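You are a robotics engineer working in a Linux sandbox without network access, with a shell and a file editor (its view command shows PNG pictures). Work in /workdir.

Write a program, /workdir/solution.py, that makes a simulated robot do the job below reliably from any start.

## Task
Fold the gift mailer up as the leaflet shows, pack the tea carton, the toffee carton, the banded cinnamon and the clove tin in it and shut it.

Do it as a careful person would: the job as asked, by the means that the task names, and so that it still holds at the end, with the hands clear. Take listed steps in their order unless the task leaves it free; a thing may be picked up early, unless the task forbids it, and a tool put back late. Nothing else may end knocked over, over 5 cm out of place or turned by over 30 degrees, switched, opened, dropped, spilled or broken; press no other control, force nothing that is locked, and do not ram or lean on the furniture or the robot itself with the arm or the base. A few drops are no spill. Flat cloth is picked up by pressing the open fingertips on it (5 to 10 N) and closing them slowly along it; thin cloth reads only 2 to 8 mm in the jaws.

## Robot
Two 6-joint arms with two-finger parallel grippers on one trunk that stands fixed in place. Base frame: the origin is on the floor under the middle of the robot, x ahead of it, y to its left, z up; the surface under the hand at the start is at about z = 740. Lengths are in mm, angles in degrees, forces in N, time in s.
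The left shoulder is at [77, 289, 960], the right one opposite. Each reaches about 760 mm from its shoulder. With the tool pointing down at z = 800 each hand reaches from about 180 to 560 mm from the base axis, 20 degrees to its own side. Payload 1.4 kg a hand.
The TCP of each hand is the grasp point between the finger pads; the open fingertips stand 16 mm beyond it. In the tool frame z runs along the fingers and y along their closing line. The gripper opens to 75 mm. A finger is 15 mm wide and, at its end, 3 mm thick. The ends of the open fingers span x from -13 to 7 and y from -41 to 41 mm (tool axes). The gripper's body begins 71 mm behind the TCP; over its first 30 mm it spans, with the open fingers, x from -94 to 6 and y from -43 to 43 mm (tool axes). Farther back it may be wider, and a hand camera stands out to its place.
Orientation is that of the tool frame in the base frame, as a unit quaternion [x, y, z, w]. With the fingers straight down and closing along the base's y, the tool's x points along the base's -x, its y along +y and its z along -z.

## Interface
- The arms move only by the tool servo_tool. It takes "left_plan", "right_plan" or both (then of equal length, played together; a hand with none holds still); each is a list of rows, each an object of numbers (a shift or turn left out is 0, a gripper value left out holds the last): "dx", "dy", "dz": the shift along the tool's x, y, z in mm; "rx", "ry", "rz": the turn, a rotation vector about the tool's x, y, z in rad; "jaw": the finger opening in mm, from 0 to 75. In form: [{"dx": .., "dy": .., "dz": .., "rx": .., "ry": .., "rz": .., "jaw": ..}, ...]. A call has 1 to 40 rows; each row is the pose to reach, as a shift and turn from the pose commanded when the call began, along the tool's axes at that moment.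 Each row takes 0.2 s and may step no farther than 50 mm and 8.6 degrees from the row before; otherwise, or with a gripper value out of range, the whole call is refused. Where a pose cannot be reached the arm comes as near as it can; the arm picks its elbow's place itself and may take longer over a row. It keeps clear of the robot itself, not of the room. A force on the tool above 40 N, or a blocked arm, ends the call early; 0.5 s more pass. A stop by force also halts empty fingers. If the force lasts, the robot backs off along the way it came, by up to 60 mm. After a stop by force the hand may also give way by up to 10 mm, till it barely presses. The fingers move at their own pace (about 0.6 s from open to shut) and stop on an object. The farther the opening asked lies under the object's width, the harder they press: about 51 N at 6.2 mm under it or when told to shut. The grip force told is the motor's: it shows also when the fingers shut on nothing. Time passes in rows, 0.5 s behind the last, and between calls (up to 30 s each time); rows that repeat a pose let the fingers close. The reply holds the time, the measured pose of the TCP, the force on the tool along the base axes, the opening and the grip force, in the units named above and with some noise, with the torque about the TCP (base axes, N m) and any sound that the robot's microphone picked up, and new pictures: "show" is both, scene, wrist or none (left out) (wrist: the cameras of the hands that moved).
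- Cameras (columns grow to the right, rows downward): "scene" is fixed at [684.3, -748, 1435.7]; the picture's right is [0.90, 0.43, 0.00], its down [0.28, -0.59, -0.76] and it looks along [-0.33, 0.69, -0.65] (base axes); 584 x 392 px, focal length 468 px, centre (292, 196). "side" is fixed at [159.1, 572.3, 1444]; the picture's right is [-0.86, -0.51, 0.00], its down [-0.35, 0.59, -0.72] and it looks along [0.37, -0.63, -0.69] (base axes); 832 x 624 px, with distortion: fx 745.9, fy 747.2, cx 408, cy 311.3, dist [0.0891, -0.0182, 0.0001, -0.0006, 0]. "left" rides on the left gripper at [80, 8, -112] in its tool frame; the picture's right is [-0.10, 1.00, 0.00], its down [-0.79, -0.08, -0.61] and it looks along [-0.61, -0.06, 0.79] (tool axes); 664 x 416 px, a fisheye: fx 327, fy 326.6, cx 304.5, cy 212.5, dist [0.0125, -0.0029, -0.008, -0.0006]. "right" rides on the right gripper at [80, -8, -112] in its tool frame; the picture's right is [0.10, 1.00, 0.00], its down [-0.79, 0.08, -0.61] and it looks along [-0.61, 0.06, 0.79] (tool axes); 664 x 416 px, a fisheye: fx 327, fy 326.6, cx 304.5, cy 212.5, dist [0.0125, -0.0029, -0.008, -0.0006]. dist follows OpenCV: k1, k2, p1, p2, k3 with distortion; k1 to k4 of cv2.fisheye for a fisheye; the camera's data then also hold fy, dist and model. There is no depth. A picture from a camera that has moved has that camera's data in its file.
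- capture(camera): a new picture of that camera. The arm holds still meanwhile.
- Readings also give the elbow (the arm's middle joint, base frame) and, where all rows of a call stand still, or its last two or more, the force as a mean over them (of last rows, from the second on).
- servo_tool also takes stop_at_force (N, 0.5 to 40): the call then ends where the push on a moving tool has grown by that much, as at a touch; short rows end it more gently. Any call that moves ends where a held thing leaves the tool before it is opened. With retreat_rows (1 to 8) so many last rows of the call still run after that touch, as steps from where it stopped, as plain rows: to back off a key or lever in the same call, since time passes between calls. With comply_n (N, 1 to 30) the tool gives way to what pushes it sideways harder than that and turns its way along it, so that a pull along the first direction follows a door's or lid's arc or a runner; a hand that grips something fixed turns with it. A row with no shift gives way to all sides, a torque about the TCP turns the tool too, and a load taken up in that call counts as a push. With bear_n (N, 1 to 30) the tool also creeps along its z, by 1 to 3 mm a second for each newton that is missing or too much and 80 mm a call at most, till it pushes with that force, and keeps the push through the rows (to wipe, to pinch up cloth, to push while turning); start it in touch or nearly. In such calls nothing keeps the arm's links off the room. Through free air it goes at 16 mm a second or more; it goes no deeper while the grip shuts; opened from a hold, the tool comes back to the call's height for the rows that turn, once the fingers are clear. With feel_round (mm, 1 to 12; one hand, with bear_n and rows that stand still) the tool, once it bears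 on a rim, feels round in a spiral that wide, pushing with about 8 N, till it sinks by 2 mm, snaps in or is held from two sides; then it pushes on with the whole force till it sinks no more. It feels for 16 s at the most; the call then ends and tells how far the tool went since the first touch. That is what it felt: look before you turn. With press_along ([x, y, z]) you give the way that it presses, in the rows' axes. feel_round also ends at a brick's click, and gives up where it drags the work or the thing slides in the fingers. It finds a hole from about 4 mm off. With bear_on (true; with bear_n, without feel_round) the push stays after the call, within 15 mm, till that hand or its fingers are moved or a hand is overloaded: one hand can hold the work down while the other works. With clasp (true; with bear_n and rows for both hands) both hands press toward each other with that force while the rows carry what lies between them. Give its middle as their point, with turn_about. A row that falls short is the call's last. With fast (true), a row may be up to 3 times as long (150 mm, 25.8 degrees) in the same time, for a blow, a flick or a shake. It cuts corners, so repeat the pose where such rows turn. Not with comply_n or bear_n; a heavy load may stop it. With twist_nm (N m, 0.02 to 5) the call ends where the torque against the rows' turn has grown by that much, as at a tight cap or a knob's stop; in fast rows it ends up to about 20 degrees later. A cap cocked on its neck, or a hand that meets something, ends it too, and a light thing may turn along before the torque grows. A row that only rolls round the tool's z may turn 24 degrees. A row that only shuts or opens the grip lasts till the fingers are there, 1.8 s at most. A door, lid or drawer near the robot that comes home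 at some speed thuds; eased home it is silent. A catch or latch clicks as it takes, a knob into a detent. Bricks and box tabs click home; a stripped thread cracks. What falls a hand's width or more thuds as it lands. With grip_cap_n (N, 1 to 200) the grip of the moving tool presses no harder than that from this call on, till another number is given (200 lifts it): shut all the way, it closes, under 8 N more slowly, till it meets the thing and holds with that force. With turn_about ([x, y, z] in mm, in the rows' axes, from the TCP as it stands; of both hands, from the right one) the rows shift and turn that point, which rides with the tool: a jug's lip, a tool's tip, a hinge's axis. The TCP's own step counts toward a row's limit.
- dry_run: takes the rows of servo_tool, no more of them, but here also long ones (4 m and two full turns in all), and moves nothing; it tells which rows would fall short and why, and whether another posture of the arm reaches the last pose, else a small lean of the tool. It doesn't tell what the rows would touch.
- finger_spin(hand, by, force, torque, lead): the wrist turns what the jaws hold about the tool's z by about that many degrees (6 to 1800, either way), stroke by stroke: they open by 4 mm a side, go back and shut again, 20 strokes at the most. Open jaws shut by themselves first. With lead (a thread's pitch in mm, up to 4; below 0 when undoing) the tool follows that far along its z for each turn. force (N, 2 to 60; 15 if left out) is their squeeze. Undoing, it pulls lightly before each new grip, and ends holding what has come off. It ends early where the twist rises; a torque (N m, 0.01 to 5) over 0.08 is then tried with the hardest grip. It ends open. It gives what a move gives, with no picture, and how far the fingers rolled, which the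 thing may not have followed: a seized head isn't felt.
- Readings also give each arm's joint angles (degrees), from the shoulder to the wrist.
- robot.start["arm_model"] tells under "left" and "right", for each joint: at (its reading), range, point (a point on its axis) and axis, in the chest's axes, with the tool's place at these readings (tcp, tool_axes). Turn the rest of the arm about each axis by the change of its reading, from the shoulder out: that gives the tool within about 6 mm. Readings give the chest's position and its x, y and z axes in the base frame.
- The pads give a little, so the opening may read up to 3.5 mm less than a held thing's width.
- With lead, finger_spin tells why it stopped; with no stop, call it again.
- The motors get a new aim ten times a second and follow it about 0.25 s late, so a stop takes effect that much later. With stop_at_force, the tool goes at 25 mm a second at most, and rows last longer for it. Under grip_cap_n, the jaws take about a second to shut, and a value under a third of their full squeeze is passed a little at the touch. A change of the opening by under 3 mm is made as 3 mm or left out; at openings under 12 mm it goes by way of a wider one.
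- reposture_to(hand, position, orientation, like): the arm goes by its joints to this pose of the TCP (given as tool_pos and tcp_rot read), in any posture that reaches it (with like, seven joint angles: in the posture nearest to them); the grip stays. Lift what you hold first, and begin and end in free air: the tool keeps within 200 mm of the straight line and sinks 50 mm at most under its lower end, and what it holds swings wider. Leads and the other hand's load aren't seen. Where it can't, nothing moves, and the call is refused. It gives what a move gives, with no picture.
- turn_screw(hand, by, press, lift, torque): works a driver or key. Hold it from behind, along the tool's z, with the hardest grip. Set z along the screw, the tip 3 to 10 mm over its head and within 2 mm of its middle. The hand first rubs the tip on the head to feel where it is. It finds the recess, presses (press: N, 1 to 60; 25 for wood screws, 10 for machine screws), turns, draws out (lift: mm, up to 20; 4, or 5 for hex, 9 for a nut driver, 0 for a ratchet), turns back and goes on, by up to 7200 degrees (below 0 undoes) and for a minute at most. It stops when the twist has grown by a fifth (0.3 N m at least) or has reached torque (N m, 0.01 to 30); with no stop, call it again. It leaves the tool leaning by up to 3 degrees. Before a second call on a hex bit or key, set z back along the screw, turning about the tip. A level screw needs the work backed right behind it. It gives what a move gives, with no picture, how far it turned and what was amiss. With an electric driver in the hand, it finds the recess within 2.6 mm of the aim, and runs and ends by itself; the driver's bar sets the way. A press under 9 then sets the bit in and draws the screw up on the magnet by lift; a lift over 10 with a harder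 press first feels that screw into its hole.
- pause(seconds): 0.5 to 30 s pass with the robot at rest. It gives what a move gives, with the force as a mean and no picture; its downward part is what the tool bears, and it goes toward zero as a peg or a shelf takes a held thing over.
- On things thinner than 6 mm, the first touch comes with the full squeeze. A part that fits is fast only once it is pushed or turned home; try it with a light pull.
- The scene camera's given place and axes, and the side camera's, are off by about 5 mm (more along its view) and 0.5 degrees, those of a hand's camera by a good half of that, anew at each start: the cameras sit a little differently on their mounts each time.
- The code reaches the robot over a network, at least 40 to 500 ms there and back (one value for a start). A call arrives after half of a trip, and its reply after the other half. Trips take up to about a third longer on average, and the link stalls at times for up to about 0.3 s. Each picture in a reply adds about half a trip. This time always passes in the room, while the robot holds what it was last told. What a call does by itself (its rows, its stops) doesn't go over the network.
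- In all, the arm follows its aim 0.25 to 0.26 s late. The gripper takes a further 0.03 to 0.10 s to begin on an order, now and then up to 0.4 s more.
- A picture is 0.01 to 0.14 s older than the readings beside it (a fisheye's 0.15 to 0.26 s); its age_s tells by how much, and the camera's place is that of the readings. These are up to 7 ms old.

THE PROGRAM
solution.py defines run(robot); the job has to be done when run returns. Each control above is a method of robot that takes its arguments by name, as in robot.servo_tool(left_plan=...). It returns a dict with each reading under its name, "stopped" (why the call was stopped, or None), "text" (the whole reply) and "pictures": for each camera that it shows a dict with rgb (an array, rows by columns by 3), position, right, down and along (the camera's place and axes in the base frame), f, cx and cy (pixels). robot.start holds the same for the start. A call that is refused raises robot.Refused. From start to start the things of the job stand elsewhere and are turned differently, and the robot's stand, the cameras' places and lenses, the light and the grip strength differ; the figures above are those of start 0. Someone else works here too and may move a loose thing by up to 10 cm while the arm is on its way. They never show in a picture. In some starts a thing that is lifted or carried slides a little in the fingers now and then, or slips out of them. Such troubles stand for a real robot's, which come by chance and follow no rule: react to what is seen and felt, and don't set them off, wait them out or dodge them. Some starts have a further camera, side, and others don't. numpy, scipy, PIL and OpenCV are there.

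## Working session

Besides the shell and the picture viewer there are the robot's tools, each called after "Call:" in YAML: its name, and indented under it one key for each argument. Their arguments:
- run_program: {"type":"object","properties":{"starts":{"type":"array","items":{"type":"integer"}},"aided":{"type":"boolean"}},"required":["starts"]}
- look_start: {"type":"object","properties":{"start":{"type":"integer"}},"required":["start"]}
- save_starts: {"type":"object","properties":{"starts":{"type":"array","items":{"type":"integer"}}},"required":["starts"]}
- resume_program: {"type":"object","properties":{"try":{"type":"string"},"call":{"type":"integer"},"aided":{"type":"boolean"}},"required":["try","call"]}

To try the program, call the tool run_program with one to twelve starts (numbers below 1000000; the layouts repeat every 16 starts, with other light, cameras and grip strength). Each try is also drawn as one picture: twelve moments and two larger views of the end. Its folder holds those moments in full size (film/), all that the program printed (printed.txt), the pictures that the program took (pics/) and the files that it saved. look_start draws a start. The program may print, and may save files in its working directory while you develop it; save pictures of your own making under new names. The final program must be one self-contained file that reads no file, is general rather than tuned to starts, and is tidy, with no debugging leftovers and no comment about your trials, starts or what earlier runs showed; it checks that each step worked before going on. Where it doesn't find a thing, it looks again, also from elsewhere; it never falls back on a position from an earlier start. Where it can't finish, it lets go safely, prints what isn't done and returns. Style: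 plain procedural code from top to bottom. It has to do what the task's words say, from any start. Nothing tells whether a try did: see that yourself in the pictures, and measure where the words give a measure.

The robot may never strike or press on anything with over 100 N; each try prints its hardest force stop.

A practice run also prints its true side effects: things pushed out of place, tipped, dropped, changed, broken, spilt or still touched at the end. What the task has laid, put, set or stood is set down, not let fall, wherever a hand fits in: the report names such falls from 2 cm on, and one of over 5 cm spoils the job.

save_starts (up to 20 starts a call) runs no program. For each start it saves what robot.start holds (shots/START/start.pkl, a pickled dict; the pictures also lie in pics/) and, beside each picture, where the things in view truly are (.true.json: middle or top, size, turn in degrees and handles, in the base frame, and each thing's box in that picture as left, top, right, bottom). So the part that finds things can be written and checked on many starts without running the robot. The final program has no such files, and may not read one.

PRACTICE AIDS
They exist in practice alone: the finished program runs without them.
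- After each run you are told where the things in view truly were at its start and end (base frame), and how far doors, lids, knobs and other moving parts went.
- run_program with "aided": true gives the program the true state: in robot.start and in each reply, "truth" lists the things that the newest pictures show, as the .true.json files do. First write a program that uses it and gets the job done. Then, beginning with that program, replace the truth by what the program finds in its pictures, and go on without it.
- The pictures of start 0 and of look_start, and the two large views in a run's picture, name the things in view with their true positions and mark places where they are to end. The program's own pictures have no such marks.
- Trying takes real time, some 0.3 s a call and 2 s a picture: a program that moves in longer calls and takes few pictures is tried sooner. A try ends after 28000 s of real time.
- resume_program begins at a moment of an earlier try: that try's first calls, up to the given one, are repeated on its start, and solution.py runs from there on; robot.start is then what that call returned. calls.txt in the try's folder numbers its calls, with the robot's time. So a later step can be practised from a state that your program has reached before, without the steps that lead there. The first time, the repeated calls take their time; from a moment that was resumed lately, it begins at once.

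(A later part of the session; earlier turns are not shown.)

View /tmp/g.png

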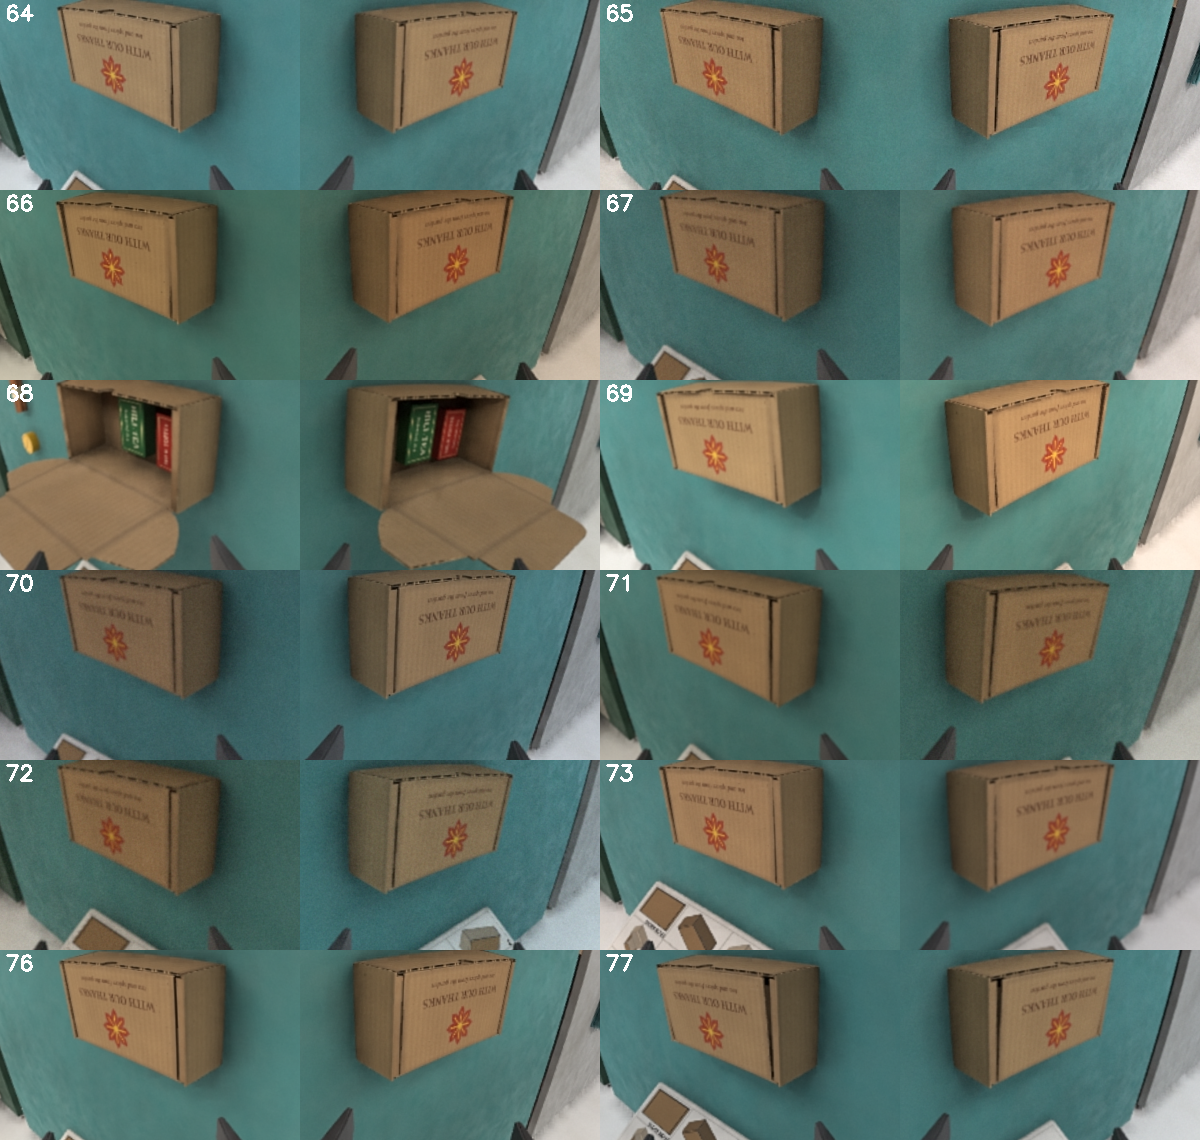

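```bash
cd /workdir; grep -n "DWELL =" parts/*; for d in runs/08[789]_* runs/09[01]_*; do if grep -q "pressed" $d/log.txt 2>/dev/null; then echo "$d: $(tail -4 $d/log.txt | cut -c1-230 | tr '\n' '|')"; fi; done | tail -30
```

```text
parts/50_fold.py:5:DWELL = 10
runs/088_start32: pressed [406 3 3] front=89 back=91 lid=91 tuck=88 lfe=90 lbe=90? lw=94 lo=90 lt=93 li=86 rfe=90? rbe=90? rw=94? ro=90? rt=86 ri=93?|  fit ['97le', '98ri', '99sc'] 626 0.63 mis 0.008 [406 2 3][404.2   2.4   2.8] front=89?/90 back=91?/92 lid=90/87 tuck=89/89 lfe=90/90 lbe=90?/90 lw=94/95 lo=90/90 lt=93/90 li=86/90 rfe=90?/90 rbe=90?/90 rw=93/94 ro=90/90 rt=86/90|SAVED shut call 530 t 1221.5 [406 2 3][404.2   2.4   2.8] front=89?/90 back=91?/92 lid=90/87 tuck=89/89 lfe=90/90 lbe=90?/90 lw=94/95 lo=90/90 lt=93/90 li=86/90 rfe=90?/90 rbe=90?/90 rw=93/94 ro=90/90 rt=86/90 ri=93/90|DONE|
runs/088_start34:   fit ['106le', '107ri', '108sc'] 536 0.58 mis 0.003 [346 13 37][345.9  12.9  36.3] front=89?/90 back=88/89 lid=36/37 tuck=70/70 lfe=90?/90 lbe=90/90 lw=88/91 lo=90?/90 lt=93/90 li=86?/90 rfe=90/90 rbe=90?/90 rw=92/91 ro=90/90 rt=|NOT DONE {'lid': 90, 'tuck': 90}|TROUBLE could not fold: lid, tuck|[346 13 37][345.9  12.9  36.3] front=89?/90 back=88/89 lid=36/37 tuck=70/70 lfe=90?/90 lbe=90/90 lw=88/91 lo=90?/90 lt=93/90 li=86?/90 rfe=90/90 rbe=90?/90 rw=92/91 ro=90/90 rt=85/90 ri=94/90|
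runs/088_start37: pressed [387 -5 7] front=89 back=91 lid=91 tuck=88 lfe=90 lbe=90 lw=94 lo=90 lt=87 li=92 rfe=90? rbe=90? rw=94? ro=90? rt=88? ri=91?|  fit ['95le', '96ri', '97sc'] 578 0.64 mis 0.004 [387 -6 7][386.6  -6.7   6.9] front=89?/91 back=89/91 lid=90/89 tuck=89?/90 lfe=90/90 lbe=90/90 lw=94/96 lo=90/90 lt=87/90 li=92/90 rfe=90?/90 rbe=90?/90 rw=94/93 ro=90/90 rt=88/90|SAVED shut call 547 t 1208.6 [387 -6 7][386.6  -6.7   6.9] front=89?/91 back=89/91 lid=90/89 tuck=89?/90 lfe=90/90 lbe=90/90 lw=94/96 lo=90/90 lt=87/90 li=92/90 rfe=90?/90 rbe=90?/90 rw=94/93 ro=90/90 rt=88/90 ri=92/90|DONE|
runs/088_start40:   fit ['124le', '125ri', '126sc'] 712 0.61 mis 0.007 [402 3 0][395.6   1.2   0.6] front=89?/90 back=89/89 lid=62?/65 tuck=105/100 lfe=90/90 lbe=90?/90 lw=95/95 lo=90/90 lt=94/90 li=86/90 rfe=90?/90 rbe=90/90 rw=94/94 ro=90/90 rt=8|NOT DONE {'lid': 90, 'tuck': 90}|TROUBLE could not fold: lid, tuck|[402 3 0][395.6   1.2   0.6] front=89?/90 back=89/89 lid=62?/65 tuck=105/100 lfe=90/90 lbe=90?/90 lw=95/95 lo=90/90 lt=94/90 li=86/90 rfe=90?/90 rbe=90/90 rw=94/94 ro=90/90 rt=87/90 ri=92/90|
runs/088_start44: pressed [384 10 4] front=89 back=91 lid=91 tuck=88 lfe=90? lbe=90 lw=90 lo=90 lt=90 li=89 rfe=90? rbe=90? rw=89? ro=90? rt=86 ri=93?|  fit ['91le', '92ri', '93sc'] 548 0.81 mis 0.020 [384 9 4][387.6   6.1   3.7] front=89?/90 back=90/92 lid=91?/93 tuck=88?/90 lfe=90?/90 lbe=90/90 lw=90/94 lo=90/90 lt=90/90 li=89/90 rfe=90/90 rbe=90/90 rw=89/91 ro=90/90 rt=86/90 |SAVED shut call 516 t 1311.4 [384 9 4][387.6   6.1   3.7] front=89?/90 back=90/92 lid=91?/93 tuck=88?/90 lfe=90?/90 lbe=90/90 lw=90/94 lo=90/90 lt=90/90 li=89/90 rfe=90/90 rbe=90/90 rw=89/91 ro=90/90 rt=86/90 ri=93/90|DONE|
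runs/088_start47:   fit ['114le', '115ri', '116sc'] 588 0.52 mis 0.002 [403 21 11][400.4  19.5  11.4] front=89?/89 back=89/90 lid=75/77 tuck=101?/94 lfe=90/90 lbe=90?/90 lw=89/96 lo=90/90 lt=89/90 li=90/90 rfe=90/90 rbe=90/90 rw=93/95 ro=90/90 rt=8|NOT DONE {'lid': 90, 'tuck': 90}|TROUBLE could not fold: lid, tuck|[403 21 11][400.4  19.5  11.4] front=89?/89 back=89/90 lid=75/77 tuck=101?/94 lfe=90/90 lbe=90?/90 lw=89/96 lo=90/90 lt=89/90 li=90/90 rfe=90/90 rbe=90/90 rw=93/95 ro=90/90 rt=86/90 ri=94/90|
runs/089_start49: pressed [405 -4 1] front=89 back=91 lid=92 tuck=88 lfe=90 lbe=90 lw=95 lo=90 lt=86 li=94 rfe=90? rbe=90? rw=93? ro=90? rt=90? ri=90?|  fit ['95le', '96ri', '97sc'] 566 0.65 mis 0.003 [405 -5 1][409.3 -11.9   0. ] front=89?/90 back=91?/92 lid=89?/87 tuck=91?/89 lfe=90/90 lbe=90?/90 lw=95/98 lo=90/90 lt=86/90 li=94/90 rfe=90/90 rbe=90?/90 rw=93/95 ro=90/90 rt=90/|SAVED shut call 529 t 1460.3 [405 -5 1][409.3 -11.9   0. ] front=89?/90 back=91?/92 lid=89?/87 tuck=91?/89 lfe=90/90 lbe=90?/90 lw=95/98 lo=90/90 lt=86/90 li=94/90 rfe=90/90 rbe=90?/90 rw=93/95 ro=90/90 rt=90/90 ri=90/90|DONE|
runs/089_start51: pressed [382 -4 0] front=89 back=91 lid=92 tuck=88 lfe=90 lbe=90 lw=94 lo=90 lt=84 li=96 rfe=90? rbe=90? rw=95? ro=90? rt=83? ri=97?|  fit ['111le', '112ri', '113sc'] 652 0.62 mis 0.002 [383 -5 0][384.7  -6.6  -0.4] front=89?/92 back=91/90 lid=88?/89 tuck=92?/87 lfe=90/90 lbe=90?/90 lw=94/95 lo=90/90 lt=84/90 li=96/90 rfe=90?/90 rbe=90/90 rw=95/96 ro=90/90 rt=8|SAVED shut call 560 t 1442.4 [383 -5 0][384.7  -6.6  -0.4] front=89?/92 back=91/90 lid=88?/89 tuck=92?/87 lfe=90/90 lbe=90?/90 lw=94/95 lo=90/90 lt=84/90 li=96/90 rfe=90?/90 rbe=90/90 rw=95/96 ro=90/90 rt=83/90 ri=97/90|DONE|
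runs/089_start54:    rescan {'tuck': np.float64(109.02709402587428)}|  fit ['111le', '112ri', '113sc'] 725 0.57 mis 0.003 [387 -6 1][386.7  -5.1   0.4] front=89?/90 back=91?/92 lid=91?/87 tuck=89?/110 lfe=90/90 lbe=90?/90 lw=94/94 lo=90/90 lt=90/90 li=90/90 rfe=90/90 rbe=90?/90 rw=94/94 ro=90/90 rt|SAVED shut call 583 t 1416.1 [387 -6 1][386.7  -5.1   0.4] front=89?/90 back=91?/92 lid=91?/87 tuck=89?/110 lfe=90/90 lbe=90?/90 lw=94/94 lo=90/90 lt=90/90 li=90/90 rfe=90/90 rbe=90?/90 rw=94/94 ro=90/90 rt=84/90 ri=95/90|DONE|
runs/089_start58:    rescan {'tuck': np.float64(105.10175511599098)}|  fit ['108le', '109ri', '110sc'] 591 0.7 mis 0.004 [411 -9 1][406.4 -13.6   0.4] front=89?/90 back=91?/92 lid=91?/89 tuck=88?/105 lfe=90/90 lbe=90?/90 lw=94/97 lo=90/90 lt=83/90 li=96/90 rfe=90/90 rbe=90?/90 rw=93/95 ro=90/90 rt=|SAVED shut call 589 t 1387.1 [411 -9 1][406.4 -13.6   0.4] front=89?/90 back=91?/92 lid=91?/89 tuck=88?/105 lfe=90/90 lbe=90?/90 lw=94/97 lo=90/90 lt=83/90 li=96/90 rfe=90/90 rbe=90?/90 rw=93/95 ro=90/90 rt=89/90 ri=90/90|DONE|
runs/089_start59: pressed [389 -8 -4] front=89 back=91 lid=91 tuck=88 lfe=90 lbe=90? lw=94 lo=90 lt=93 li=87 rfe=90? rbe=90? rw=93? ro=90? rt=82 ri=97?|  fit ['145le', '146ri', '147sc'] 771 0.58 mis 0.002 [389 -9 -4][386.1 -13.7  -3.8] front=89?/90 back=91?/91 lid=91?/89 tuck=89?/87 lfe=90/90 lbe=90?/90 lw=94/95 lo=90/90 lt=93/90 li=87/90 rfe=90/90 rbe=90?/90 rw=93/94 ro=90/90 rt|SAVED shut call 788 t 1800.2 [389 -9 -4][386.1 -13.7  -3.8] front=89?/90 back=91?/91 lid=91?/89 tuck=89?/87 lfe=90/90 lbe=90?/90 lw=94/95 lo=90/90 lt=93/90 li=87/90 rfe=90/90 rbe=90?/90 rw=93/94 ro=90/90 rt=82/90 ri=97/90|DONE|
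runs/089_start60:    rescan {'tuck': np.float64(107.80071304546529)}|  fit ['102le', '103ri', '104sc'] 478 0.9 mis 0.003 [386 0 2][389.    2.6   2. ] front=89?/90 back=91?/92 lid=87?/88 tuck=92?/108 lfe=90/90 lbe=90?/90 lw=95/94 lo=90/90 lt=90/90 li=90/90 rfe=90/90 rbe=90?/90 rw=95/96 ro=90/90 rt=8|SAVED shut call 609 t 1598.4 [386 0 2][389.    2.6   2. ] front=89?/90 back=91?/92 lid=87?/88 tuck=92?/108 lfe=90/90 lbe=90?/90 lw=95/94 lo=90/90 lt=90/90 li=90/90 rfe=90/90 rbe=90?/90 rw=95/96 ro=90/90 rt=86/90 ri=94/90|DONE|
runs/090_start53: after0 [399 -8 3] front=89? back=92 lid=91? tuck=88? lfe=90 lbe=90 lw=94 lo=90 lt=88 li=91 rfe=90 rbe=90? rw=89 ro=90 rt=87 ri=92|after30 [399 -8 3] front=89? back=92 lid=91? tuck=88? lfe=90 lbe=90 lw=94 lo=90 lt=88 li=91 rfe=90 rbe=90? rw=89 ro=90 rt=87 ri=92|SAVED after call 549 t 1288.4 [399 -8 3][398.5  -5.7   3.7] front=89?/89 back=92/89 lid=91?/90 tuck=88?/90 lfe=90/90 lbe=90/90 lw=94/93 lo=90/90 lt=88/90 li=91/90 rfe=90/90 rbe=90?/90 rw=89/90 ro=90/90 rt=87/90 ri=92/90|DONE|
runs/090_start55: after0 [386 2 1] front=89? back=89 lid=91? tuck=89? lfe=90 lbe=90 lw=93 lo=90 lt=87 li=93 rfe=90? rbe=90 rw=94 ro=90 rt=85 ri=94|after30 [386 2 1] front=89? back=89 lid=91? tuck=89? lfe=90 lbe=90 lw=93 lo=90 lt=87 li=93 rfe=90? rbe=90 rw=94 ro=90 rt=85 ri=94|SAVED after call 523 t 1197.4 [386 2 1][384.1   1.7   0.7] front=89?/91 back=89/91 lid=91?/89 tuck=89?/85 lfe=90/90 lbe=90/90 lw=93/95 lo=90/90 lt=87/90 li=93/90 rfe=90?/90 rbe=90/90 rw=94/94 ro=90/90 rt=85/90 ri=94/90|DONE|
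runs/090_start57: after0 [383 3 0] front=89? back=89 lid=90? tuck=90? lfe=90 lbe=90? lw=95 lo=90 lt=93 li=87 rfe=90 rbe=90 rw=93 ro=90 rt=84 ri=95|after30 [383 3 0] front=89? back=89 lid=90? tuck=90? lfe=90 lbe=90? lw=95 lo=90 lt=93 li=87 rfe=90 rbe=90 rw=93 ro=90 rt=84 ri=95|SAVED after call 573 t 1349.8 [383 3 0][380.5   1.3   0.5] front=89?/90 back=89/91 lid=90?/89 tuck=90?/106 lfe=90/90 lbe=90?/90 lw=95/94 lo=90/90 lt=93/90 li=87/90 rfe=90/90 rbe=90/90 rw=93/93 ro=90/90 rt=84/90 ri=95/90|DONE|
runs/090_start58: after0 [383 1 4] front=89? back=91 lid=92? tuck=88? lfe=90 lbe=90 lw=94 lo=90 lt=86 li=94 rfe=90 rbe=90? rw=91 ro=90 rt=89 ri=90?|after30 [383 1 4] front=89? back=91 lid=92? tuck=88? lfe=90 lbe=90 lw=94 lo=90 lt=86 li=94 rfe=90 rbe=90? rw=91 ro=90 rt=89 ri=90?|SAVED after call 580 t 1423.5 [383 1 4][379.4  -5.1   3.9] front=89?/91 back=91/91 lid=92?/87 tuck=88?/88 lfe=90/90 lbe=90/90 lw=94/97 lo=90/90 lt=86/90 li=94/90 rfe=90/90 rbe=90?/90 rw=91/93 ro=90/90 rt=89/90 ri=90?/90|DONE|
runs/090_start60: after0 [392 0 0] front=89? back=91? lid=88? tuck=92? lfe=90 lbe=90? lw=94 lo=90 lt=93 li=87 rfe=90 rbe=90? rw=93 ro=90 rt=81 ri=99|after30 [392 0 0] front=89? back=91? lid=88? tuck=92? lfe=90 lbe=90? lw=94 lo=90 lt=93 li=87 rfe=90 rbe=90? rw=93 ro=90 rt=81 ri=99|SAVED after call 599 t 1666.6 [392 0 0][394.1   2.1   0.8] front=89?/90 back=91?/90 lid=88?/88 tuck=92?/107 lfe=90/90 lbe=90?/90 lw=94/94 lo=90/90 lt=93/90 li=87/90 rfe=90/90 rbe=90?/90 rw=93/94 ro=90/90 rt=81/90 ri=99/90|DONE|
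runs/090_start61: after0 [393 0 -2] front=89? back=91? lid=88? tuck=91? lfe=90 lbe=90? lw=95 lo=90 lt=90 li=90 rfe=90 rbe=90? rw=94 ro=90 rt=84 ri=95|after30 [393 0 -2] front=89? back=91? lid=88? tuck=91? lfe=90 lbe=90? lw=95 lo=90 lt=90 li=90 rfe=90 rbe=90? rw=94 ro=90 rt=84 ri=95|SAVED after call 578 t 1300.1 [393 0 -2][389.    0.2  -1.6] front=89?/90 back=91?/90 lid=88?/89 tuck=91?/87 lfe=90/90 lbe=90?/90 lw=95/94 lo=90/90 lt=90/90 li=90/90 rfe=90/90 rbe=90?/90 rw=94/94 ro=90/90 rt=84/90 ri=95/90|DONE|
runs/090_start62: after0 [396 2 -3] front=89? back=89 lid=89? tuck=91? lfe=90? lbe=90 lw=92 lo=90 lt=90 li=89 rfe=90 rbe=90 rw=93 ro=90 rt=86 ri=94|after30 [396 2 -3] front=89? back=89 lid=89? tuck=91? lfe=90? lbe=90 lw=92 lo=90 lt=90 li=89 rfe=90 rbe=90 rw=93 ro=90 rt=86 ri=94|SAVED after call 517 t 1185.8 [396 2 -3][402.6   2.7  -3.1] front=89?/92 back=89/90 lid=89?/89 tuck=91?/87 lfe=90?/90 lbe=90/90 lw=92/94 lo=90/90 lt=90/90 li=89/90 rfe=90/90 rbe=90/90 rw=93/94 ro=90/90 rt=86/90 ri=94/90|DONE|
runs/090_start63: after0 [383 0 1] front=89? back=91? lid=91? tuck=88? lfe=90 lbe=90? lw=90 lo=90 lt=82 li=97 rfe=90 rbe=90? rw=89 ro=90 rt=89 ri=91|after30 [383 0 1] front=89? back=91? lid=91? tuck=88? lfe=90 lbe=90? lw=90 lo=90 lt=82 li=97 rfe=90 rbe=90? rw=89 ro=90 rt=89 ri=91|SAVED after call 541 t 1321.1 [383 0 1][379.8  -2.8   0.8] front=89?/91 back=91?/91 lid=91?/90 tuck=88?/86 lfe=90/90 lbe=90?/90 lw=90/92 lo=90/90 lt=82/90 li=97/90 rfe=90/90 rbe=90?/90 rw=89/90 ro=90/90 rt=89/90 ri=91/90|DONE|
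```

```bash
cd /workdir; for d in runs/092_*; do echo "$d $(wc -l < $d/calls.txt) $(tail -1 $d/calls.txt): $(cat $d/printed.txt | tr '\n' '|' | cut -c1-300)"; done; cat parts/50_fold.py
```

```text
runs/092_start64 532 532 1353.2 s capture: done|
runs/092_start65 546 546 1350.0 s capture: done|
runs/092_start66 528 528 1228.1 s capture: done|
runs/092_start67 569 569 1294.6 s capture: trouble: the fingers slipped off the front wall|done|
runs/092_start68 574 574 1388.8 s reposture_to: trouble: the banded cinnamon was not gripped|trouble: the banded cinnamon was not gripped|trouble: the banded cinnamon was not gripped|trouble: the banded cinnamon was not gripped|trouble: the banded cinnamon was not gripped|trouble: the banded cinnamon was not gripped|trouble: the banded cinnamon c
runs/092_start69 536 536 1253.5 s capture: done|
runs/092_start70 567 567 1373.2 s capture: done|
runs/092_start71 535 535 1219.1 s capture: done|
runs/092_start72 540 540 1371.1 s capture: trouble: the fingers slipped off the front wall|done|
runs/092_start73 574 574 1361.2 s capture: done|
runs/092_start76 518 518 1379.4 s capture: done|
runs/092_start77 589 589 1315.8 s capture: done|


# ----------------------------------------------------------------- folding

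DWELL = 10
CORNER = np.array([4, 0, 16])


def hold_down(robot, hand, place, rot, force, jaw, aside=0):
    move(robot, hand, (place + 60 * Z + aside, rot), (place + 15 * Z, rot), jaw=jaw, step=30)
    move(robot, hand, (place, rot), (place, rot, -force * Z), step=5.5)


def lift_off(robot, hand, height=60, aside=0):
    place, rot = where(hand, which="planned")
    move(robot, hand, (place, rot), (place + height * Z + aside, rot))


def peel(robot, hand, panel, edge, rot, angle, squeeze):
    """Raise a flat panel: one finger bears behind its crease, the other rolls its edge up.

    The roll begins slowly, so that the outer finger slides up to the edge before it lifts.
    """
    out = toward(*PANELS[panel][1])
    hinge, press = np.cross(out, Z), -(11 + 1.15 * squeeze) * (Z + 0.17 * out)
    rot = turn(hinge, -2) @ rot
    move(robot, hand, (on(panel, edge) - 32.5 * out + 25 * Z, rot), jaw=75, step=35, settle=2)
    glance(robot, hand)
    place = on(panel, edge) - 32.5 * out
    move(robot, hand, (place, rot), (place, rot, -12 * Z), step=10)
    point = fingertip(rot, -out, 75)
    place, rot = where(hand, point)
    move(robot, hand, (place, rot, press), (place, turn(hinge, -1) @ rot, press), point=point)
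    point = fingertip(rot, -out, set_jaws(robot, hand, 50, cap=squeeze))
    rep('shut',hand)
    place, rot = where(hand, point)
    stops = [(place, turn(hinge, part) @ rot, press)
             for part in (*np.arange(0, 6, 0.6), *np.linspace(6, angle, 14))]
    move(robot, hand, *stops, point=point)
    rep('rolled',hand)
    held = arms[hand]["width"] > 52.5
    place, rot = stops[-1][:2]
    set_jaws(robot, hand, 75)
    move(robot, hand, (place, rot), (place + 15 * Z + 5 * out, rot),
         (place + 70 * Z, turn(hinge, -angle) @ rot), point=point)
    if not held:
        raise Trouble(f"the fingers slipped off the {panel} wall")


def against(crease, panel, spot, angle, rot, moment):
    """A stop that holds a crease at an angle by a spot of a panel, against a moment in N mm."""
    place = on(panel, spot, {crease: angle})
    way = on(panel, spot, {crease: angle + 1}) - place
    return place, rot, way * np.radians(moment) / dot(way, way)


def steps(first, last, step=9):
    return np.linspace(first, last, 2 + int(abs(last - first) / step))


def pinch(robot, hand, cap):
    """Shut the fingers on card."""
    if not 1 < set_jaws(robot, hand, 0, cap) < 9:
        raise Trouble(f"the {hand} fingers missed the card")


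def hold_base(robot):
    hold_down(robot, "left", at(34, 62, CARD), aim(-0.55 * Y - Z, Y), 17, 0)


def front_grip(angle, tip=0):
    """A grip on the front wall at an angle, with the base tipped up about the back crease."""
    hinge, axis = at(56.5, 0, CARD / 2), toward(0, 1, 0)
    place = on("front", (-91, -40, 0), {"front": angle})
    return (hinge + turn(axis, tip) @ (place - hinge),
            turn(axis, angle + tip - 90) @ tool((0, 0.8, -1), (0, -1, 0)))


def overfold_front(robot):
    """Turn the gripped front wall in over the base, hold it there to set, and let it go."""
    move(robot, "right", *[(*front_grip(angle), -3 * Z) for angle in steps(82, 128, 7)],
         front_grip(128))
    rot = front_grip(128)[1]
    set_jaws(robot, "right", 20)
    point = fingertip(rot, toward(-1, 0, 0), 20)

    def stop(angle, moment):
        return against("front", "front", (-103, -40, -3), angle, rot, moment)

    place = stop(146, 0)[0]
    move(robot, "right", stop(126, 240), stop(136, 280), (place, rot, toward(3, 0, -8)),
         (place, rot, toward(4, 0, -12)), point=point, step=5)
    robot.pause(seconds=DWELL)
    move(robot, "right", *[stop(angle, 0) for angle in steps(142, 125)], point=point, step=12)
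    stops = [(stop(angle, 0)[0], front_grip(angle)[1]) for angle in steps(120, 80)]
    move(robot, "right", *stops, point=point, jaw=35)
    lift_off(robot, "right", 70)


def fold_front(robot):
    """Push the front wall up by its raised edge, against a finger in line; grip and overfold it."""
    def scoop(angle):
        force = between(angle, {16: (6.5, 0, 0.8), 26: (6.8, 0, 0.8),
                                45: (5.5, 0, 0.3), 66: (4.5, 0, 0)})
        return on("front", (-119.2, -38, -CARD / 2), {"front": angle}), rot, toward(*force)

    brace = at(42, -18, CARD), tool((-0.4, -1.1, -1), (0, 1, 0))
    hold_down(robot, "left", *brace, 21, 0)
    move(robot, "left", (*brace, toward(-2.5, 0, -21)))
    rot, start = front_grip(82)[1], min(folded("front"), 60)
    place = scoop(start)[0]
    pad = fingertip(rot, toward(-1, 0, 0), 72.6) - min(16, (place[2] - TABLE - 6) / 0.78) * Z
    move(robot, "right", *[(place + toward(-11, *way), front_grip(90)[1])
                           for way in ((-20, 75), (0, 0))], point=pad, jaw=75, step=18)
    move(robot, "right", (place, rot), *[scoop(angle) for angle in steps(start, 66, 5)], point=pad)
    move(robot, "right", front_grip(82), jaw=25, step=6, grip_cap_n=30)
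    pinch(robot, "right", 30)
    lift_off(robot, "left", 70)
    hold_base(robot)
    doubt(PLACE, (8, 8, 3))
    assume(CREASE["front"], 80, 5)
    look(robot, "left", "right")
    overfold_front(robot)
    lift_off(robot, "left", 90)


def crease_back(robot):
    """Hold the back wall down and tip the base up by the front wall. Ends with the base held."""
    hold_down(robot, "left", at(83, 60, CARD), tool((-0.05, -0.4, -1), (0, 1, 0)), 14, 0)
    place, rot = front_grip(folded("front"))
    move(robot, "right", (place + toward(0, -50, 85), rot), jaw=40, step=35)
    move(robot, "right", (place, rot), front_grip(82), step=20, settle=2)
    pinch(robot, "right", 30)
    tips = [front_grip(82 - 0.68 * tip, tip) for tip in np.linspace(0, 75, 11)]
    move(robot, "right", *tips, *tips[:4:-1])
    lift_off(robot, "left", 130)
    move(robot, "right", *tips[4::-1])
    hold_base(robot)
    doubt(PLACE, (8, 8, 3))
    assume(CREASE["front"], 79, 5)
    assume(CREASE["back"], 23, 6)
    look(robot, "left", "right")
    let_go(robot, "right", 40)


def between(value, table):
    """Read off a table of {value: point} by straight lines."""
    return np.array([np.interp(value, list(table), column) for column in zip(*table.values())])


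def fold_back(robot):
    """Sweep the lid up from behind: first with the base held, then on with a side wall held."""
    def stop(angle, moment):
        along = between(angle, {20: (0.5, 0.75, -0.45), 45: (0.25, 0.88, -0.4),
                                75: (-0.1, 0.95, -0.28), 100: (-0.2, 0.85, -0.45),
                                135: (0, 0.75, -0.65)})
        spot = between(angle, {20: (250, -88, -7), 70: (242, -85, -7), 85: (205, -85, -9),
                               110: (136, -85, -13), 146: (131, -85, -15)})
        return against("back", "back", spot, angle, tool(along, (-1, 0, 0)), moment)

    point, start = TIP - 27 * Z, min(folded("back") - 4, 65)
    place, rot, _ = stop(start, 0)
    move(robot, "right", (at(30, -200, 130), rot),
         (place - 60 * rot[:, 2] + toward(-20, -30, 15), rot),
         (place - 45 * rot[:, 2], rot), (place, rot), point=point, jaw=0)
    move(robot, "right", *[stop(angle, 220) for angle in steps(start, 70)], point=point, step=15)
    robot.pause(seconds=3)
    move(robot, "right", *[stop(angle, 0) for angle in steps(65, 30)], point=point)
    lift_off(robot, "left", 90)
    hold_down(robot, "left", at(0, 205, CARD), tool((0, -0.7, -1), (0, 1, 0)), 20, 75)
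    move(robot, "right", *[stop(angle, 220) for angle in steps(30, 105, 5)], point=point, step=15)
    place, rot, _ = stop(146, 0)
    move(robot, "right", *[stop(angle, 220) for angle in steps(105, 146, 3)],
         (place, rot, toward(-4.5, 0, -13.5)), point=point, step=15)
    robot.pause(seconds=DWELL)
    peek(robot, "scene",'back max')
    place, rot, _ = stop(72, 0)
    move(robot, "right", *[stop(angle, 0) for angle in steps(142, 72, 6)],
         (place + toward(-10, -70, 10), stop(30, 0)[1]), point=point)
    lift_off(robot, "left")


def front_hold(hand):
    side = SIDE[hand]
    return at(-56.5, 48 * side, 44), tool((0, -side, -1), (0, side, 0))


def hold_front(robot, hand, bear=13):
    """Grip the front wall, set it upright and bear down on it."""
    side, (place, rot) = SIDE[hand], front_hold(hand)
    wall = on("front", (-101, 48 * side, 0))
    move(robot, hand, (wall + toward(0, 60 * side, 85), rot), jaw=45, step=35)
    move(robot, hand, (wall, rot), step=20, settle=2)
    pinch(robot, hand, 35)
    move(robot, hand, (place, rot), settle=2)
    move(robot, hand, (place, rot, -bear * Z))
    assume(CREASE["front"], 90, 2)
    glance(robot, OTHER[hand])


def glance(robot, hand):
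    """Make sure from one hand that the mailer is still where it was."""
    before = at(0, 0, 0)
    doubt(PLACE, (4, 4, 2))
    if misfit(look(robot, hand)) > 0.05 or np.linalg.norm(at(0, 0, 0) - before) > 22:
        raise Trouble("the mailer has moved")


def let_go(robot, hand, jaw, back=80):
    """Take the push off, open the fingers and draw them back."""
    place, rot = where(hand)
    move(robot, hand, (place, rot), settle=2)
    set_jaws(robot, hand, jaw)
    move(robot, hand, (place + 10 * Z - back * rot[:, 2], rot))


def stand_by(robot, *hands):
    """Take hands out to their own sides, where their cameras see the whole mailer."""
    middle = np.maximum(at(-30, 0, 215), (300, -np.inf, 0))
    plans = {hand: path(hand, (middle + 205 * SIDE[hand] * Y,
                               aim(np.array([0.15, -0.75 * SIDE[hand], -0.65]), -X)), step=35)
             for hand in hands}
    send(robot, plans, dict.fromkeys(hands, 75), settle=3)
    for hand in hands:
        if arms[hand]["unsure"]:
            take_up_command(robot, hand)


def ear_tool(hand, wall, angle):
    poses = {"front": {0: (0.45, -0.58, -0.8, -0.3, 1, 0), 90: (0.15, -0.7, -0.7, -0.25, 1, 0),
                       150: (0.05, -0.65, -0.72, -0.15, 1, 0)},
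             "back": {10: (-0.1, -0.75, -0.65, -1, 0, 0), 50: (0.3, -0.72, -0.65, -1, 0, 0),
                      90: (0.8, -0.65, -0.65, -1, 0, 0), 150: (1, -0.6, -0.68, -1, 0, 0)}}[wall]
    return tool(*between(angle, poses).reshape(2, 3) * (1, SIDE[hand], 1))


def fold_ear(robot, hand, wall):
    """Push an ear round, low down so that its wall stays put, and hold it there to set."""
    side, ear, end = SIDE[hand], f"{hand} {wall} ear", 1 if wall == "back" else -1

    def stop(angle, moment):
        return against(ear, ear, (79 * end, 136 * side, -5), angle, ear_tool(hand, wall, angle),
                       moment)

    start = folded(ear)
    place, rot, _ = stop(start - 32, 0)
    move(robot, hand, (place + toward(0, 75 * side, 75), rot),
         (place + toward(0, 20 * side, 15), rot), jaw=0, step=35)
    move(robot, hand, (place, rot), *[stop(angle, 65) for angle in steps(start, 152, 8)], step=10)
    robot.pause(seconds=DWELL)

    rot = stop(120, 0)[1]
    stops = [(stop(angle, 0)[0], rot) for angle in steps(135, 80, 15)]
    move(robot, hand, *stops, (stops[-1][0] + toward(-10, 65 * side, 60), rot))


def stand_lid_up(robot, hand):
    """Push the back wall upright by the tuck flap; its crease's friction then keeps it there."""
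    side = SIDE[hand]
    rot = tool((0.15, -0.8 * side, -0.6), (-1, 0, 0))

    def stop(angle, moment):
        return against("back", "back", (262, 68 * side, -9), angle, rot, moment)

    start = folded("back") - 7
    place = stop(start, 0)[0]
    move(robot, hand, (at(20, 175 * side, 250), rot), (place - 75 * rot[:, 2], rot), (place, rot),
         jaw=0, step=35)
    move(robot, hand, *[stop(angle, 90) for angle in steps(start, 93, 3)], step=12)
    place = stop(83, 0)[0]
    move(robot, hand, (place, rot), (place - 75 * rot[:, 2], rot), (at(0, 175 * side, 250), rot))
    stand_by(robot, hand)
    assume(CREASE["back"], 87, 5)
    glance(robot, hand)


def side_tool(hand, lean, pitch=0.55):
    """Fingers that close across a side wall, leaning out from the mailer by so many degrees."""
    return turn(toward(SIDE[hand], 0, 0), -lean) @ tool((pitch, 0, -1), (-1, 0, 0))


def roll_side(robot, hand):
    """Feel for the table, slide under a side's edge, lift it and roll its end over the ears.

    The upper finger draws away from the creases as it pushes, so that both of them bend.
    """
    side = SIDE[hand]

    def stop(outer, top, inner, lever, force, lean=55, jaw=56):
        angles = {f"{hand} outer": outer, f"{hand} top": top, f"{hand} inner": inner}
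        place = on(f"{hand} inner", (0, (173 + lever) * side, -2), angles)
        way, rot = np.radians(outer + top + inner + 65), side_tool(hand, lean)
        return (place + rot[:, 1] * np.sign(rot[:, 1] @ toward(0, side, 0)) * jaw / 2, rot,
                force * toward(0, side * np.cos(way), np.sin(way)), jaw)

    rot, place = side_tool(hand, 55), at(0, 254 * side, 0)
    move(robot, hand, (place + 90 * Z, rot), (place + 22 * Z, rot), point=CORNER, jaw=0, step=35)
    move(robot, hand, (place, rot), (place, rot, -5 * Z), point=CORNER, step=4, settle=2)
    rep('touch',hand,CORNER)
    low = np.clip(where(hand, CORNER)[0][2] - TABLE, -6, 12) + 3
    lifts = [stop(outer, 4, 31, 40 - 0.38 * outer, 1, jaw=0)[:3] for outer in steps(0, 58, 15)]
    move(robot, hand, (place + low * Z, rot), (at(0, 215 * side, low), rot), point=CORNER, step=7)
    rep('under',hand,CORNER)
    move(robot, hand, *lifts, point=CORNER, step=10)
    for jaw in (20, 40, 56):
        move(robot, hand, stop(58, 4, 31, 17, 0.6, jaw=jaw)[:3], point=CORNER, jaw=jaw, settle=0)
    follow(robot, hand, [
        stop(75, 4, 33, 16, 1.2), stop(90, 6, 38, 16, 2.5), stop(90, 12, 48, 18, 4, 52),
        stop(90, 25, 50, 21, 4, 45), stop(90, 42, 50, 24, 3.7, 36), stop(90, 60, 50, 28, 3.3, 25),
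        stop(88, 76, 50, 33, 3, 12), stop(86, 84, 54, 40, 2.7, 3, 50)], CORNER)


def close_side(robot, hand):
    """Push a side that has sprung open upright again, and turn its end down."""
    side = SIDE[hand]
    stops = [(at(3, out * side, up), side_tool(hand, lean), toward(0, -push * side, -bear), jaw)
             for out, up, lean, push, bear, jaw in (
                 (155, 57, 55, 0, 0, 56), (112, 57, 55, 2, 0, 56), (91, 58, 55, 4, 0, 56),
                 (84, 50, 35, 3, 2, 52), (82, 41, 15, 2, 3, 48), (83, 35, 0, 1, 2, 44))]
    move(robot, hand, (at(0, 200 * side, 120), stops[0][1]), point=CORNER, jaw=56, step=35)
    follow(robot, hand, stops, CORNER, 5)


def seat_tabs(robot, hand):
    """Squeeze a rolled side shut, and press its tabs into their slots with the palm."""
    side, palm, rot = SIDE[hand], np.array([5, 0, -71]), side_tool(hand, 0, 1.1)
    place, inward = at(-32, 99 * side, 71), toward(0, -side, 0)
    rep('rolled',hand,CORNER)
    move(robot, hand, (at(5, 85 * side, 20), side_tool(hand, 0), -2 * Z), point=CORNER, jaw=38)
    rep('down',hand,CORNER)
    if where(hand)[0][2] > TABLE + 52:
        raise Trouble(f"the {hand} side does not go down between the walls")
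    move(robot, hand, (place + 12 * inward, rot, -Z), point=palm, jaw=33, step=12)
    for force in (14, 18, 22):
        move(robot, hand, (place, rot, inward), point=palm, jaw=0, grip_cap_n=21 + force, settle=7)
        move(robot, hand, (place, rot, inward - force * Z), point=palm)
        rep('press',hand,palm)
        set_jaws(robot, hand, 9)
        set_jaws(robot, hand, 14)
        rep('eased',hand,palm)
        if "click" in sounds:
            break
    move(robot, hand, (place, rot), (place + 30 * Z, side_tool(hand, 0)), point=palm, jaw=25)
    let_go(robot, hand, 25, 55)
```

```bash
cd /workdir; cat parts/30_move.py
```

```text
# ------------------------------------------------------------------ moving
# The joints are soft, so a push is made by commanding each joint as much
# beyond its place as its spring needs to give the torque.

STIFFNESS = np.radians([80, 80, 80, 10, 10, 10.0])
FRICTION = np.array([0.3, 0.85, 0.5, 0.55, 0.35, 0.45]) + BACKLASH
TIP = np.array([-1.5, 0, 16])
NO_FORCE = np.zeros(3)
sounds = set()


class Trouble(Exception):
    """A step could not be done as planned."""


def note_readings(reply):
    sounds.update(re.findall(r"\w+", " ".join(re.findall(r"heard:(.*)", reply["text"]))))
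    for hand, arm in arms.items():
        if hand + "_joint angles" in reply:
            arm["read"] = np.delete(np.array(reply[hand + "_joint angles"], float), 2)
        if hand + "_grip_width" in reply:
            arm["width"] = reply[hand + "_grip_width"]


def rest_where_read(hand):
    arm = arms[hand]
    arm.update(sent=arm["read"], planned=arm["read"], way=np.zeros(6), force=NO_FORCE,
               torque=np.zeros(6))


def take_up_command(robot, hand):
    """Give an arm in free air its command outright, as a move that fell short leaves it unknown."""
    joints, arms[hand]["unsure"] = arms[hand]["sent"], False
    position, rot = forward(hand, joints)[:2]
    note_readings(robot.reposture_to(
        hand=hand, position=position.tolist(), like=np.insert(joints, 2, 0).tolist(),
        orientation=Rotation.from_matrix(rot).as_quat().tolist()))


def aim(along, camera_side):
    """Tool axes with the fingers along one way and the hand's camera toward another."""
    z = unit(along)
    x = unit(camera_side - z * dot(camera_side, z))
    return np.c_[x, np.cross(z, x), z]


def where(hand, point=TIP, which="read"):
    """The place of a point of the tool, and the tool's axes."""
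    arm = arms[hand]
    joints = arm[which] - (arm["way"] * BACKLASH if which == "read" else 0)
    position, rot = true_tool(hand, joints, belief["values"])[:2]
    return position + rot @ point, rot


def solve(hand, place, rot, point=TIP):
    """The joint readings that bring a point of the tool to a place, and the room left."""
    goal = position = place - rot @ point
    asked = rot
    for _ in range(3):
        got, got_rot = true_tool(hand, inverse(hand, position, asked)[0], belief["values"])[:2]
        position, asked = position + goal - got, rot @ got_rot.T @ asked
    return inverse(hand, position, asked)


def reach(hand, place, rot, point=TIP):
    """The joints for a pose; at the end of the arm's range the fingers point a little outward."""
    axis = unit(np.cross(rot[:, 2], (place - forward(hand, JOINT_ZERO)[2][0]) * (1, 1, 0)))
    for pitch in range(0, 31, 2):
        joints, room = solve(hand, place, turn(axis, pitch) @ rot, point)
        if room > 3:
            return joints
    raise Trouble(f"the {hand} hand cannot reach {np.round(place)}")


def command(hand, joints, force=NO_FORCE, point=TIP):
    """What to send so that the arm rests at these joints and pushes with this force."""
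    arm = arms[hand]
    position, rot, pivots, axes = forward(hand, joints)
    torque = np.cross(axes, position + rot @ point - pivots) @ force / 1000
    way = np.clip(arm["way"] + (joints - arm["planned"]) / 0.1, -1, 1)
    arm.update(planned=joints, way=way, force=force, torque=torque)
    return np.clip(joints + way * FRICTION + torque / STIFFNESS, JOINT_LOW + 0.5, JOINT_HIGH - 0.5)


def path(hand, *stops, point=TIP, step=25):
    """Commands for straight moves through stops of (place, axes) or (place, axes, force)."""
    legs = []
    place, rot = where(hand, point, "planned")
    force = arms[hand]["force"]
    for stop in stops:
        goal, goal_rot, goal_force = (*stop, NO_FORCE)[:3]
        swing = Rotation.from_matrix(goal_rot @ rot.T).as_rotvec()
        count = 1 + int(max(np.linalg.norm(goal - place) / step, np.linalg.norm(swing) / 0.09,
                            np.linalg.norm(goal_force - force) / 2.5))
        for part in np.arange(1, count + 1) / count:
            joints = reach(hand, place + (goal - place) * part,
                           Rotation.from_rotvec(swing * part).as_matrix() @ rot, point)
            legs.append((joints, force + (goal_force - force) * part))
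        place, rot, force = goal, goal_rot, goal_force
    return [command(hand, joints, force, point) for joints, force in legs]


def gap(hand, start, end):
    """The shift and turn between two commands, along the tool's axes at the first."""
    (a, a_rot), (b, b_rot) = forward(hand, start)[:2], forward(hand, end)[:2]
    return np.r_[a_rot.T @ (b - a), Rotation.from_matrix(a_rot.T @ b_rot).as_rotvec()]


def short_rows(plans):
    """The hands' commands side by side, with rows put in between where a step is too long."""
    rows = [{hand: arms[hand]["sent"] for hand in plans}]
    for number in range(max(len(plan) for plan in plans.values())):
        last = rows[-1]
        row = {hand: plan[min(number, len(plan) - 1)] for hand, plan in plans.items()}
        gaps = np.array([gap(hand, last[hand], row[hand]) for hand in plans])
        parts = 1 + int(max(np.linalg.norm(gaps[:, :3], axis=1).max() / 42,
                            np.linalg.norm(gaps[:, 3:], axis=1).max() / 0.135))
        rows += [{hand: last[hand] + (row[hand] - last[hand]) * (part + 1) / parts
                  for hand in plans} for part in range(parts)]
    return rows[1:]


def send(robot, plans, jaws=None, settle=1, patience=5, **options):
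    """Play the hands' commands together.

    Card that yields between the fingers reads as a thing lost from them, and a light knock as
    a load. Any stop slackens both arms, so they take up their commands again, gently, as often
    as patience allows; after a load, only once.
    """
    moving, rows = list(plans), short_rows(plans)
    rows += rows[-1:] * settle
    for hand, jaw in (jaws or {}).items():
        arms[hand]["jaw"] = jaw
    while rows:
        calls = {hand + "_plan": [
            dict(zip(("dx", "dy", "dz", "rx", "ry", "rz"),
                     gap(hand, arms[hand]["sent"], row[hand]).tolist()),
                 jaw=float(arms[hand]["jaw"]))
            for row in rows[:40]] for hand in rows[0]}
        reply = robot.servo_tool(**calls, **options)
        note_readings(reply)
        stop = re.search(r"row (\d+) \((\w+) hand\)(.*left the tool)?", reply["stopped"] or "")
        short = re.search(r"out of reach.*?row (\d+).*?short by (\S+) mm and (\S+)", reply["text"])
        cost = 1 if stop and (stop[3] or stop[2] not in moving) else 3
        if stop and patience >= cost:
            patience -= cost
            rest = rows[min(int(stop[1]), 40, len(rows)) - 1:]
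            plans = {hand: [row.get(hand, arm["sent"]) for row in rest]
                     for hand, arm in arms.items()}
            for hand, arm in arms.items():
                arm["sent"] = arm["read"]
                plans[hand][:1] = np.linspace(arm["read"], plans[hand][0], 6)[1:]
            rows = short_rows(plans)
        elif reply["stopped"] or short and max(float(short[2]), float(short[3])) > 4.5:
            for hand in arms if reply["stopped"] else rows[0]:
                rest_where_read(hand)
            raise Trouble(f"a move ended early ({reply['stopped'] or 'out of reach'})")
        else:
            played = int(short[1]) if short else 40
            for hand, joints in rows[:played][-1].items():
                arms[hand]["sent"] = joints
                arms[hand]["unsure"] |= bool(short)
            rows = rows[played:]


def move(robot, hand, *stops, point=TIP, step=25, jaw=None, **options):
    jaws = None if jaw is None else {hand: jaw}
    send(robot, {hand: path(hand, *stops, point=point, step=step)}, jaws, **options)


def travel(robot, hand, place, rot, point=TIP, **options):
    """Go straight to a place, turning the tool the way that the wrist's range allows."""
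    start, joints = where(hand, point, "planned")[0], arms[hand]["planned"]
    change = reach(hand, place, rot, point) - joints
    stops = [(start + (place - start) * part,
              true_tool(hand, joints + change * part, belief["values"])[1])
             for part in np.linspace(0, 1, 2 + int(np.abs(change).max() / 25))[1:]]
    move(robot, hand, *stops, point=point, step=35, **options)


def follow(robot, hand, stops, point=TIP, most=8):
    """Go through stops of (place, axes, force, opening), making up for each lag by more force."""
    extra = NO_FORCE
    for place, rot, force, jaw in stops:
        move(robot, hand, (place, rot, force + extra), point=point, step=12, jaw=jaw)
        position, rot, pivots, axes = forward(hand, arms[hand]["read"])
        lever = np.cross(axes, position + rot @ point - pivots)
        give = lever.T @ (lever / STIFFNESS[:, None]) * np.radians(1) / 1000
        extra = extra + 0.7 * np.linalg.solve(give, place - where(hand, point)[0])
        extra *= min(1, most / np.linalg.norm(extra))


def set_jaws(robot, hand, jaw, cap=200):
    send(robot, {hand: [arms[hand]["sent"]] * 5}, {hand: jaw}, grip_cap_n=cap)
    return arms[hand]["width"]


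def at(x, y, z):
    """A place in the mailer's axes, z counted from the table."""
    return np.r_[belief["values"][:2], TABLE] + toward(x, y, z)


def toward(x, y, z):
    return turn(Z, belief["values"][2]) @ (x, y, z)


def on(panel, point, angles=None):
    """Where a point of the flat blank is now, or would be with some creases at other angles."""
    values = belief["values"].copy()
    for crease, angle in (angles or {}).items():
        values[CREASE[crease]] = angle
    rots, shifts = panel_frames(values)
    return rots[NAMES.index(panel)] @ point + shifts[NAMES.index(panel)]


def tool(along, camera_side):
    """Tool axes from two ways in the mailer's axes."""
    return aim(toward(*along), toward(*camera_side))


def fingertip(rot, way, jaw):
    """The tip, in the tool's axes, of the finger that stands farther along a way."""
    return TIP + Y * np.sign(rot[:, 1] @ way) * (jaw / 2 + 1.2)


def photograph(robot, name):
    reply = robot.capture(camera=name)
    note_readings(reply)
    return take_view(name, reply["pictures"][name])


def look(robot, *names, reaches=(12, 6, 4, 3, 3)):
    views = [photograph(robot, name) for name in names]
    for name in set(names) & set(SIDE):
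        assume(PLAY[name], 0, JOINT_PLAY)
    fit_views(views, reaches)
    return views
```

View /workdir/runs/092_start73/film.png

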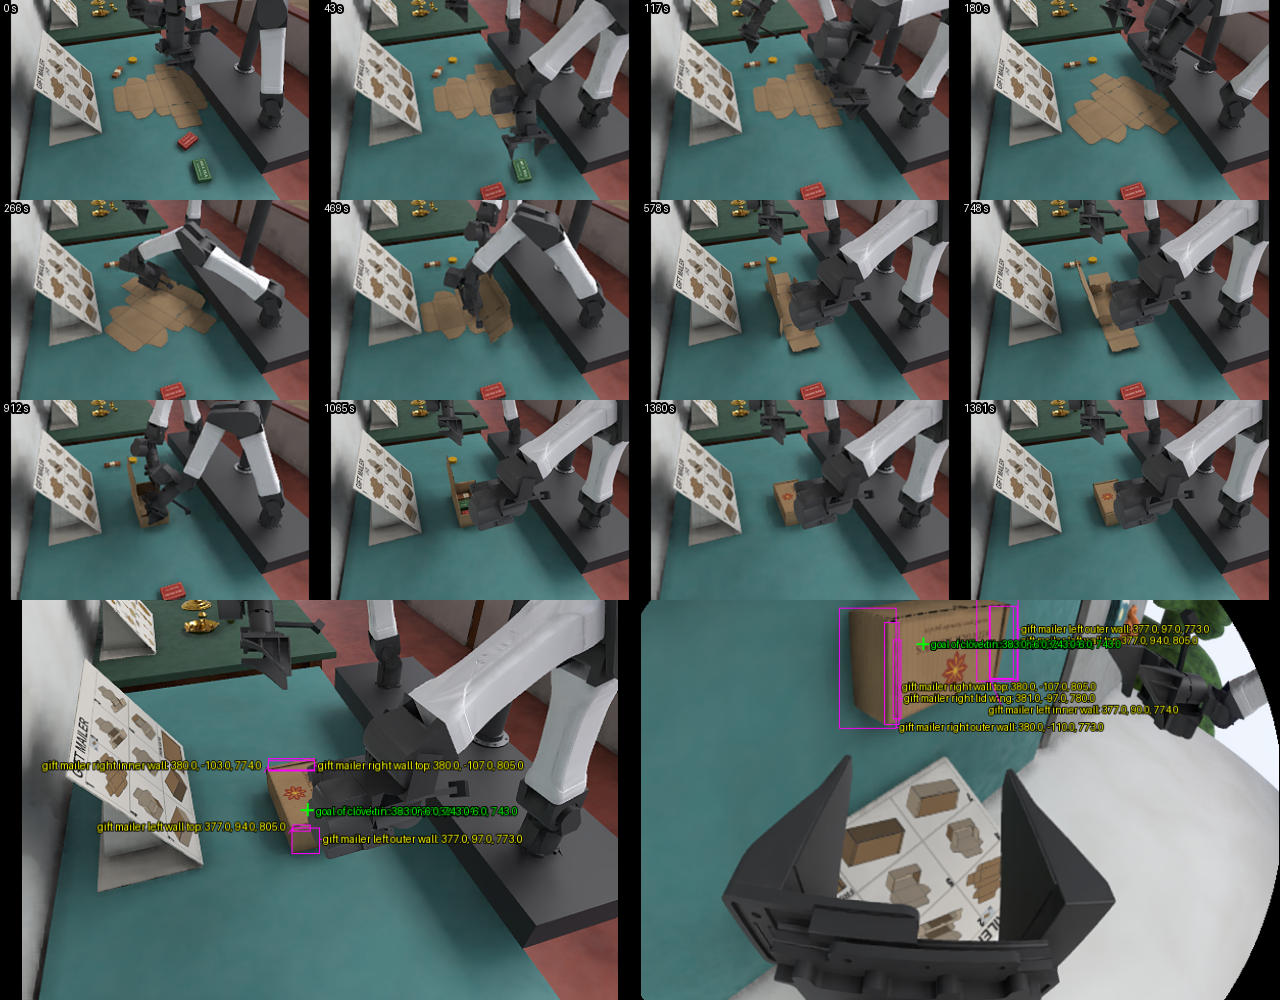

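```bash
cd /workdir; grep -v "servo_tool$\|capture$\|pause$" runs/092_start73/calls.txt | head -30; grep -c . runs/092_start73/calls.txt; ls runs/092_start73/pics | grep json | sed 's/.json//' | tr '\n' ' '
```

```text
342 863.9 s reposture_to
515 1223.0 s reposture_to
539 1288.6 s reposture_to
574
000_left 000_right 000_scene 000_side 004_left 005_right 009_left 010_right 011_scene 012_side 015_left 031_left 047_right 056_right 060_left 061_right 062_scene 064_right 080_left 090_left 091_right 092_scene 094_right 111_left 112_right 113_scene 115_left 124_left 125_right 126_scene 128_right 144_left 145_right 146_scene 150_left 160_left 161_right 162_scene 175_left 176_right 187_left 188_right 189_scene 195_left 202_left 203_right 204_scene 206_left 215_left 216_right 217_scene 219_right 228_left 229_right 230_scene 242_left 243_right 262_left 263_right 264_scene 270_right 276_left 277_right 278_scene 284_left 300_left 301_right 302_scene 308_right 313_right 329_left 330_right 331_scene 337_right 342_right 388_left 389_right 390_scene 396_left 432_left 433_right 434_scene 437_left 442_right 445_left 454_left 455_right 456_scene 459_left 464_right 467_left 476_left 477_right 478_scene 481_right 486_left 489_right 498_left 499_right 500_scene 503_right 508_left 511_right 520_left 521_right 522_scene 528_left 540_left 541_right 542_scene 548_right 562_left 563_right 564_scene 570_right 587_left 588_right 589_scene 592_right 620_left 621_right 622_scene 
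```

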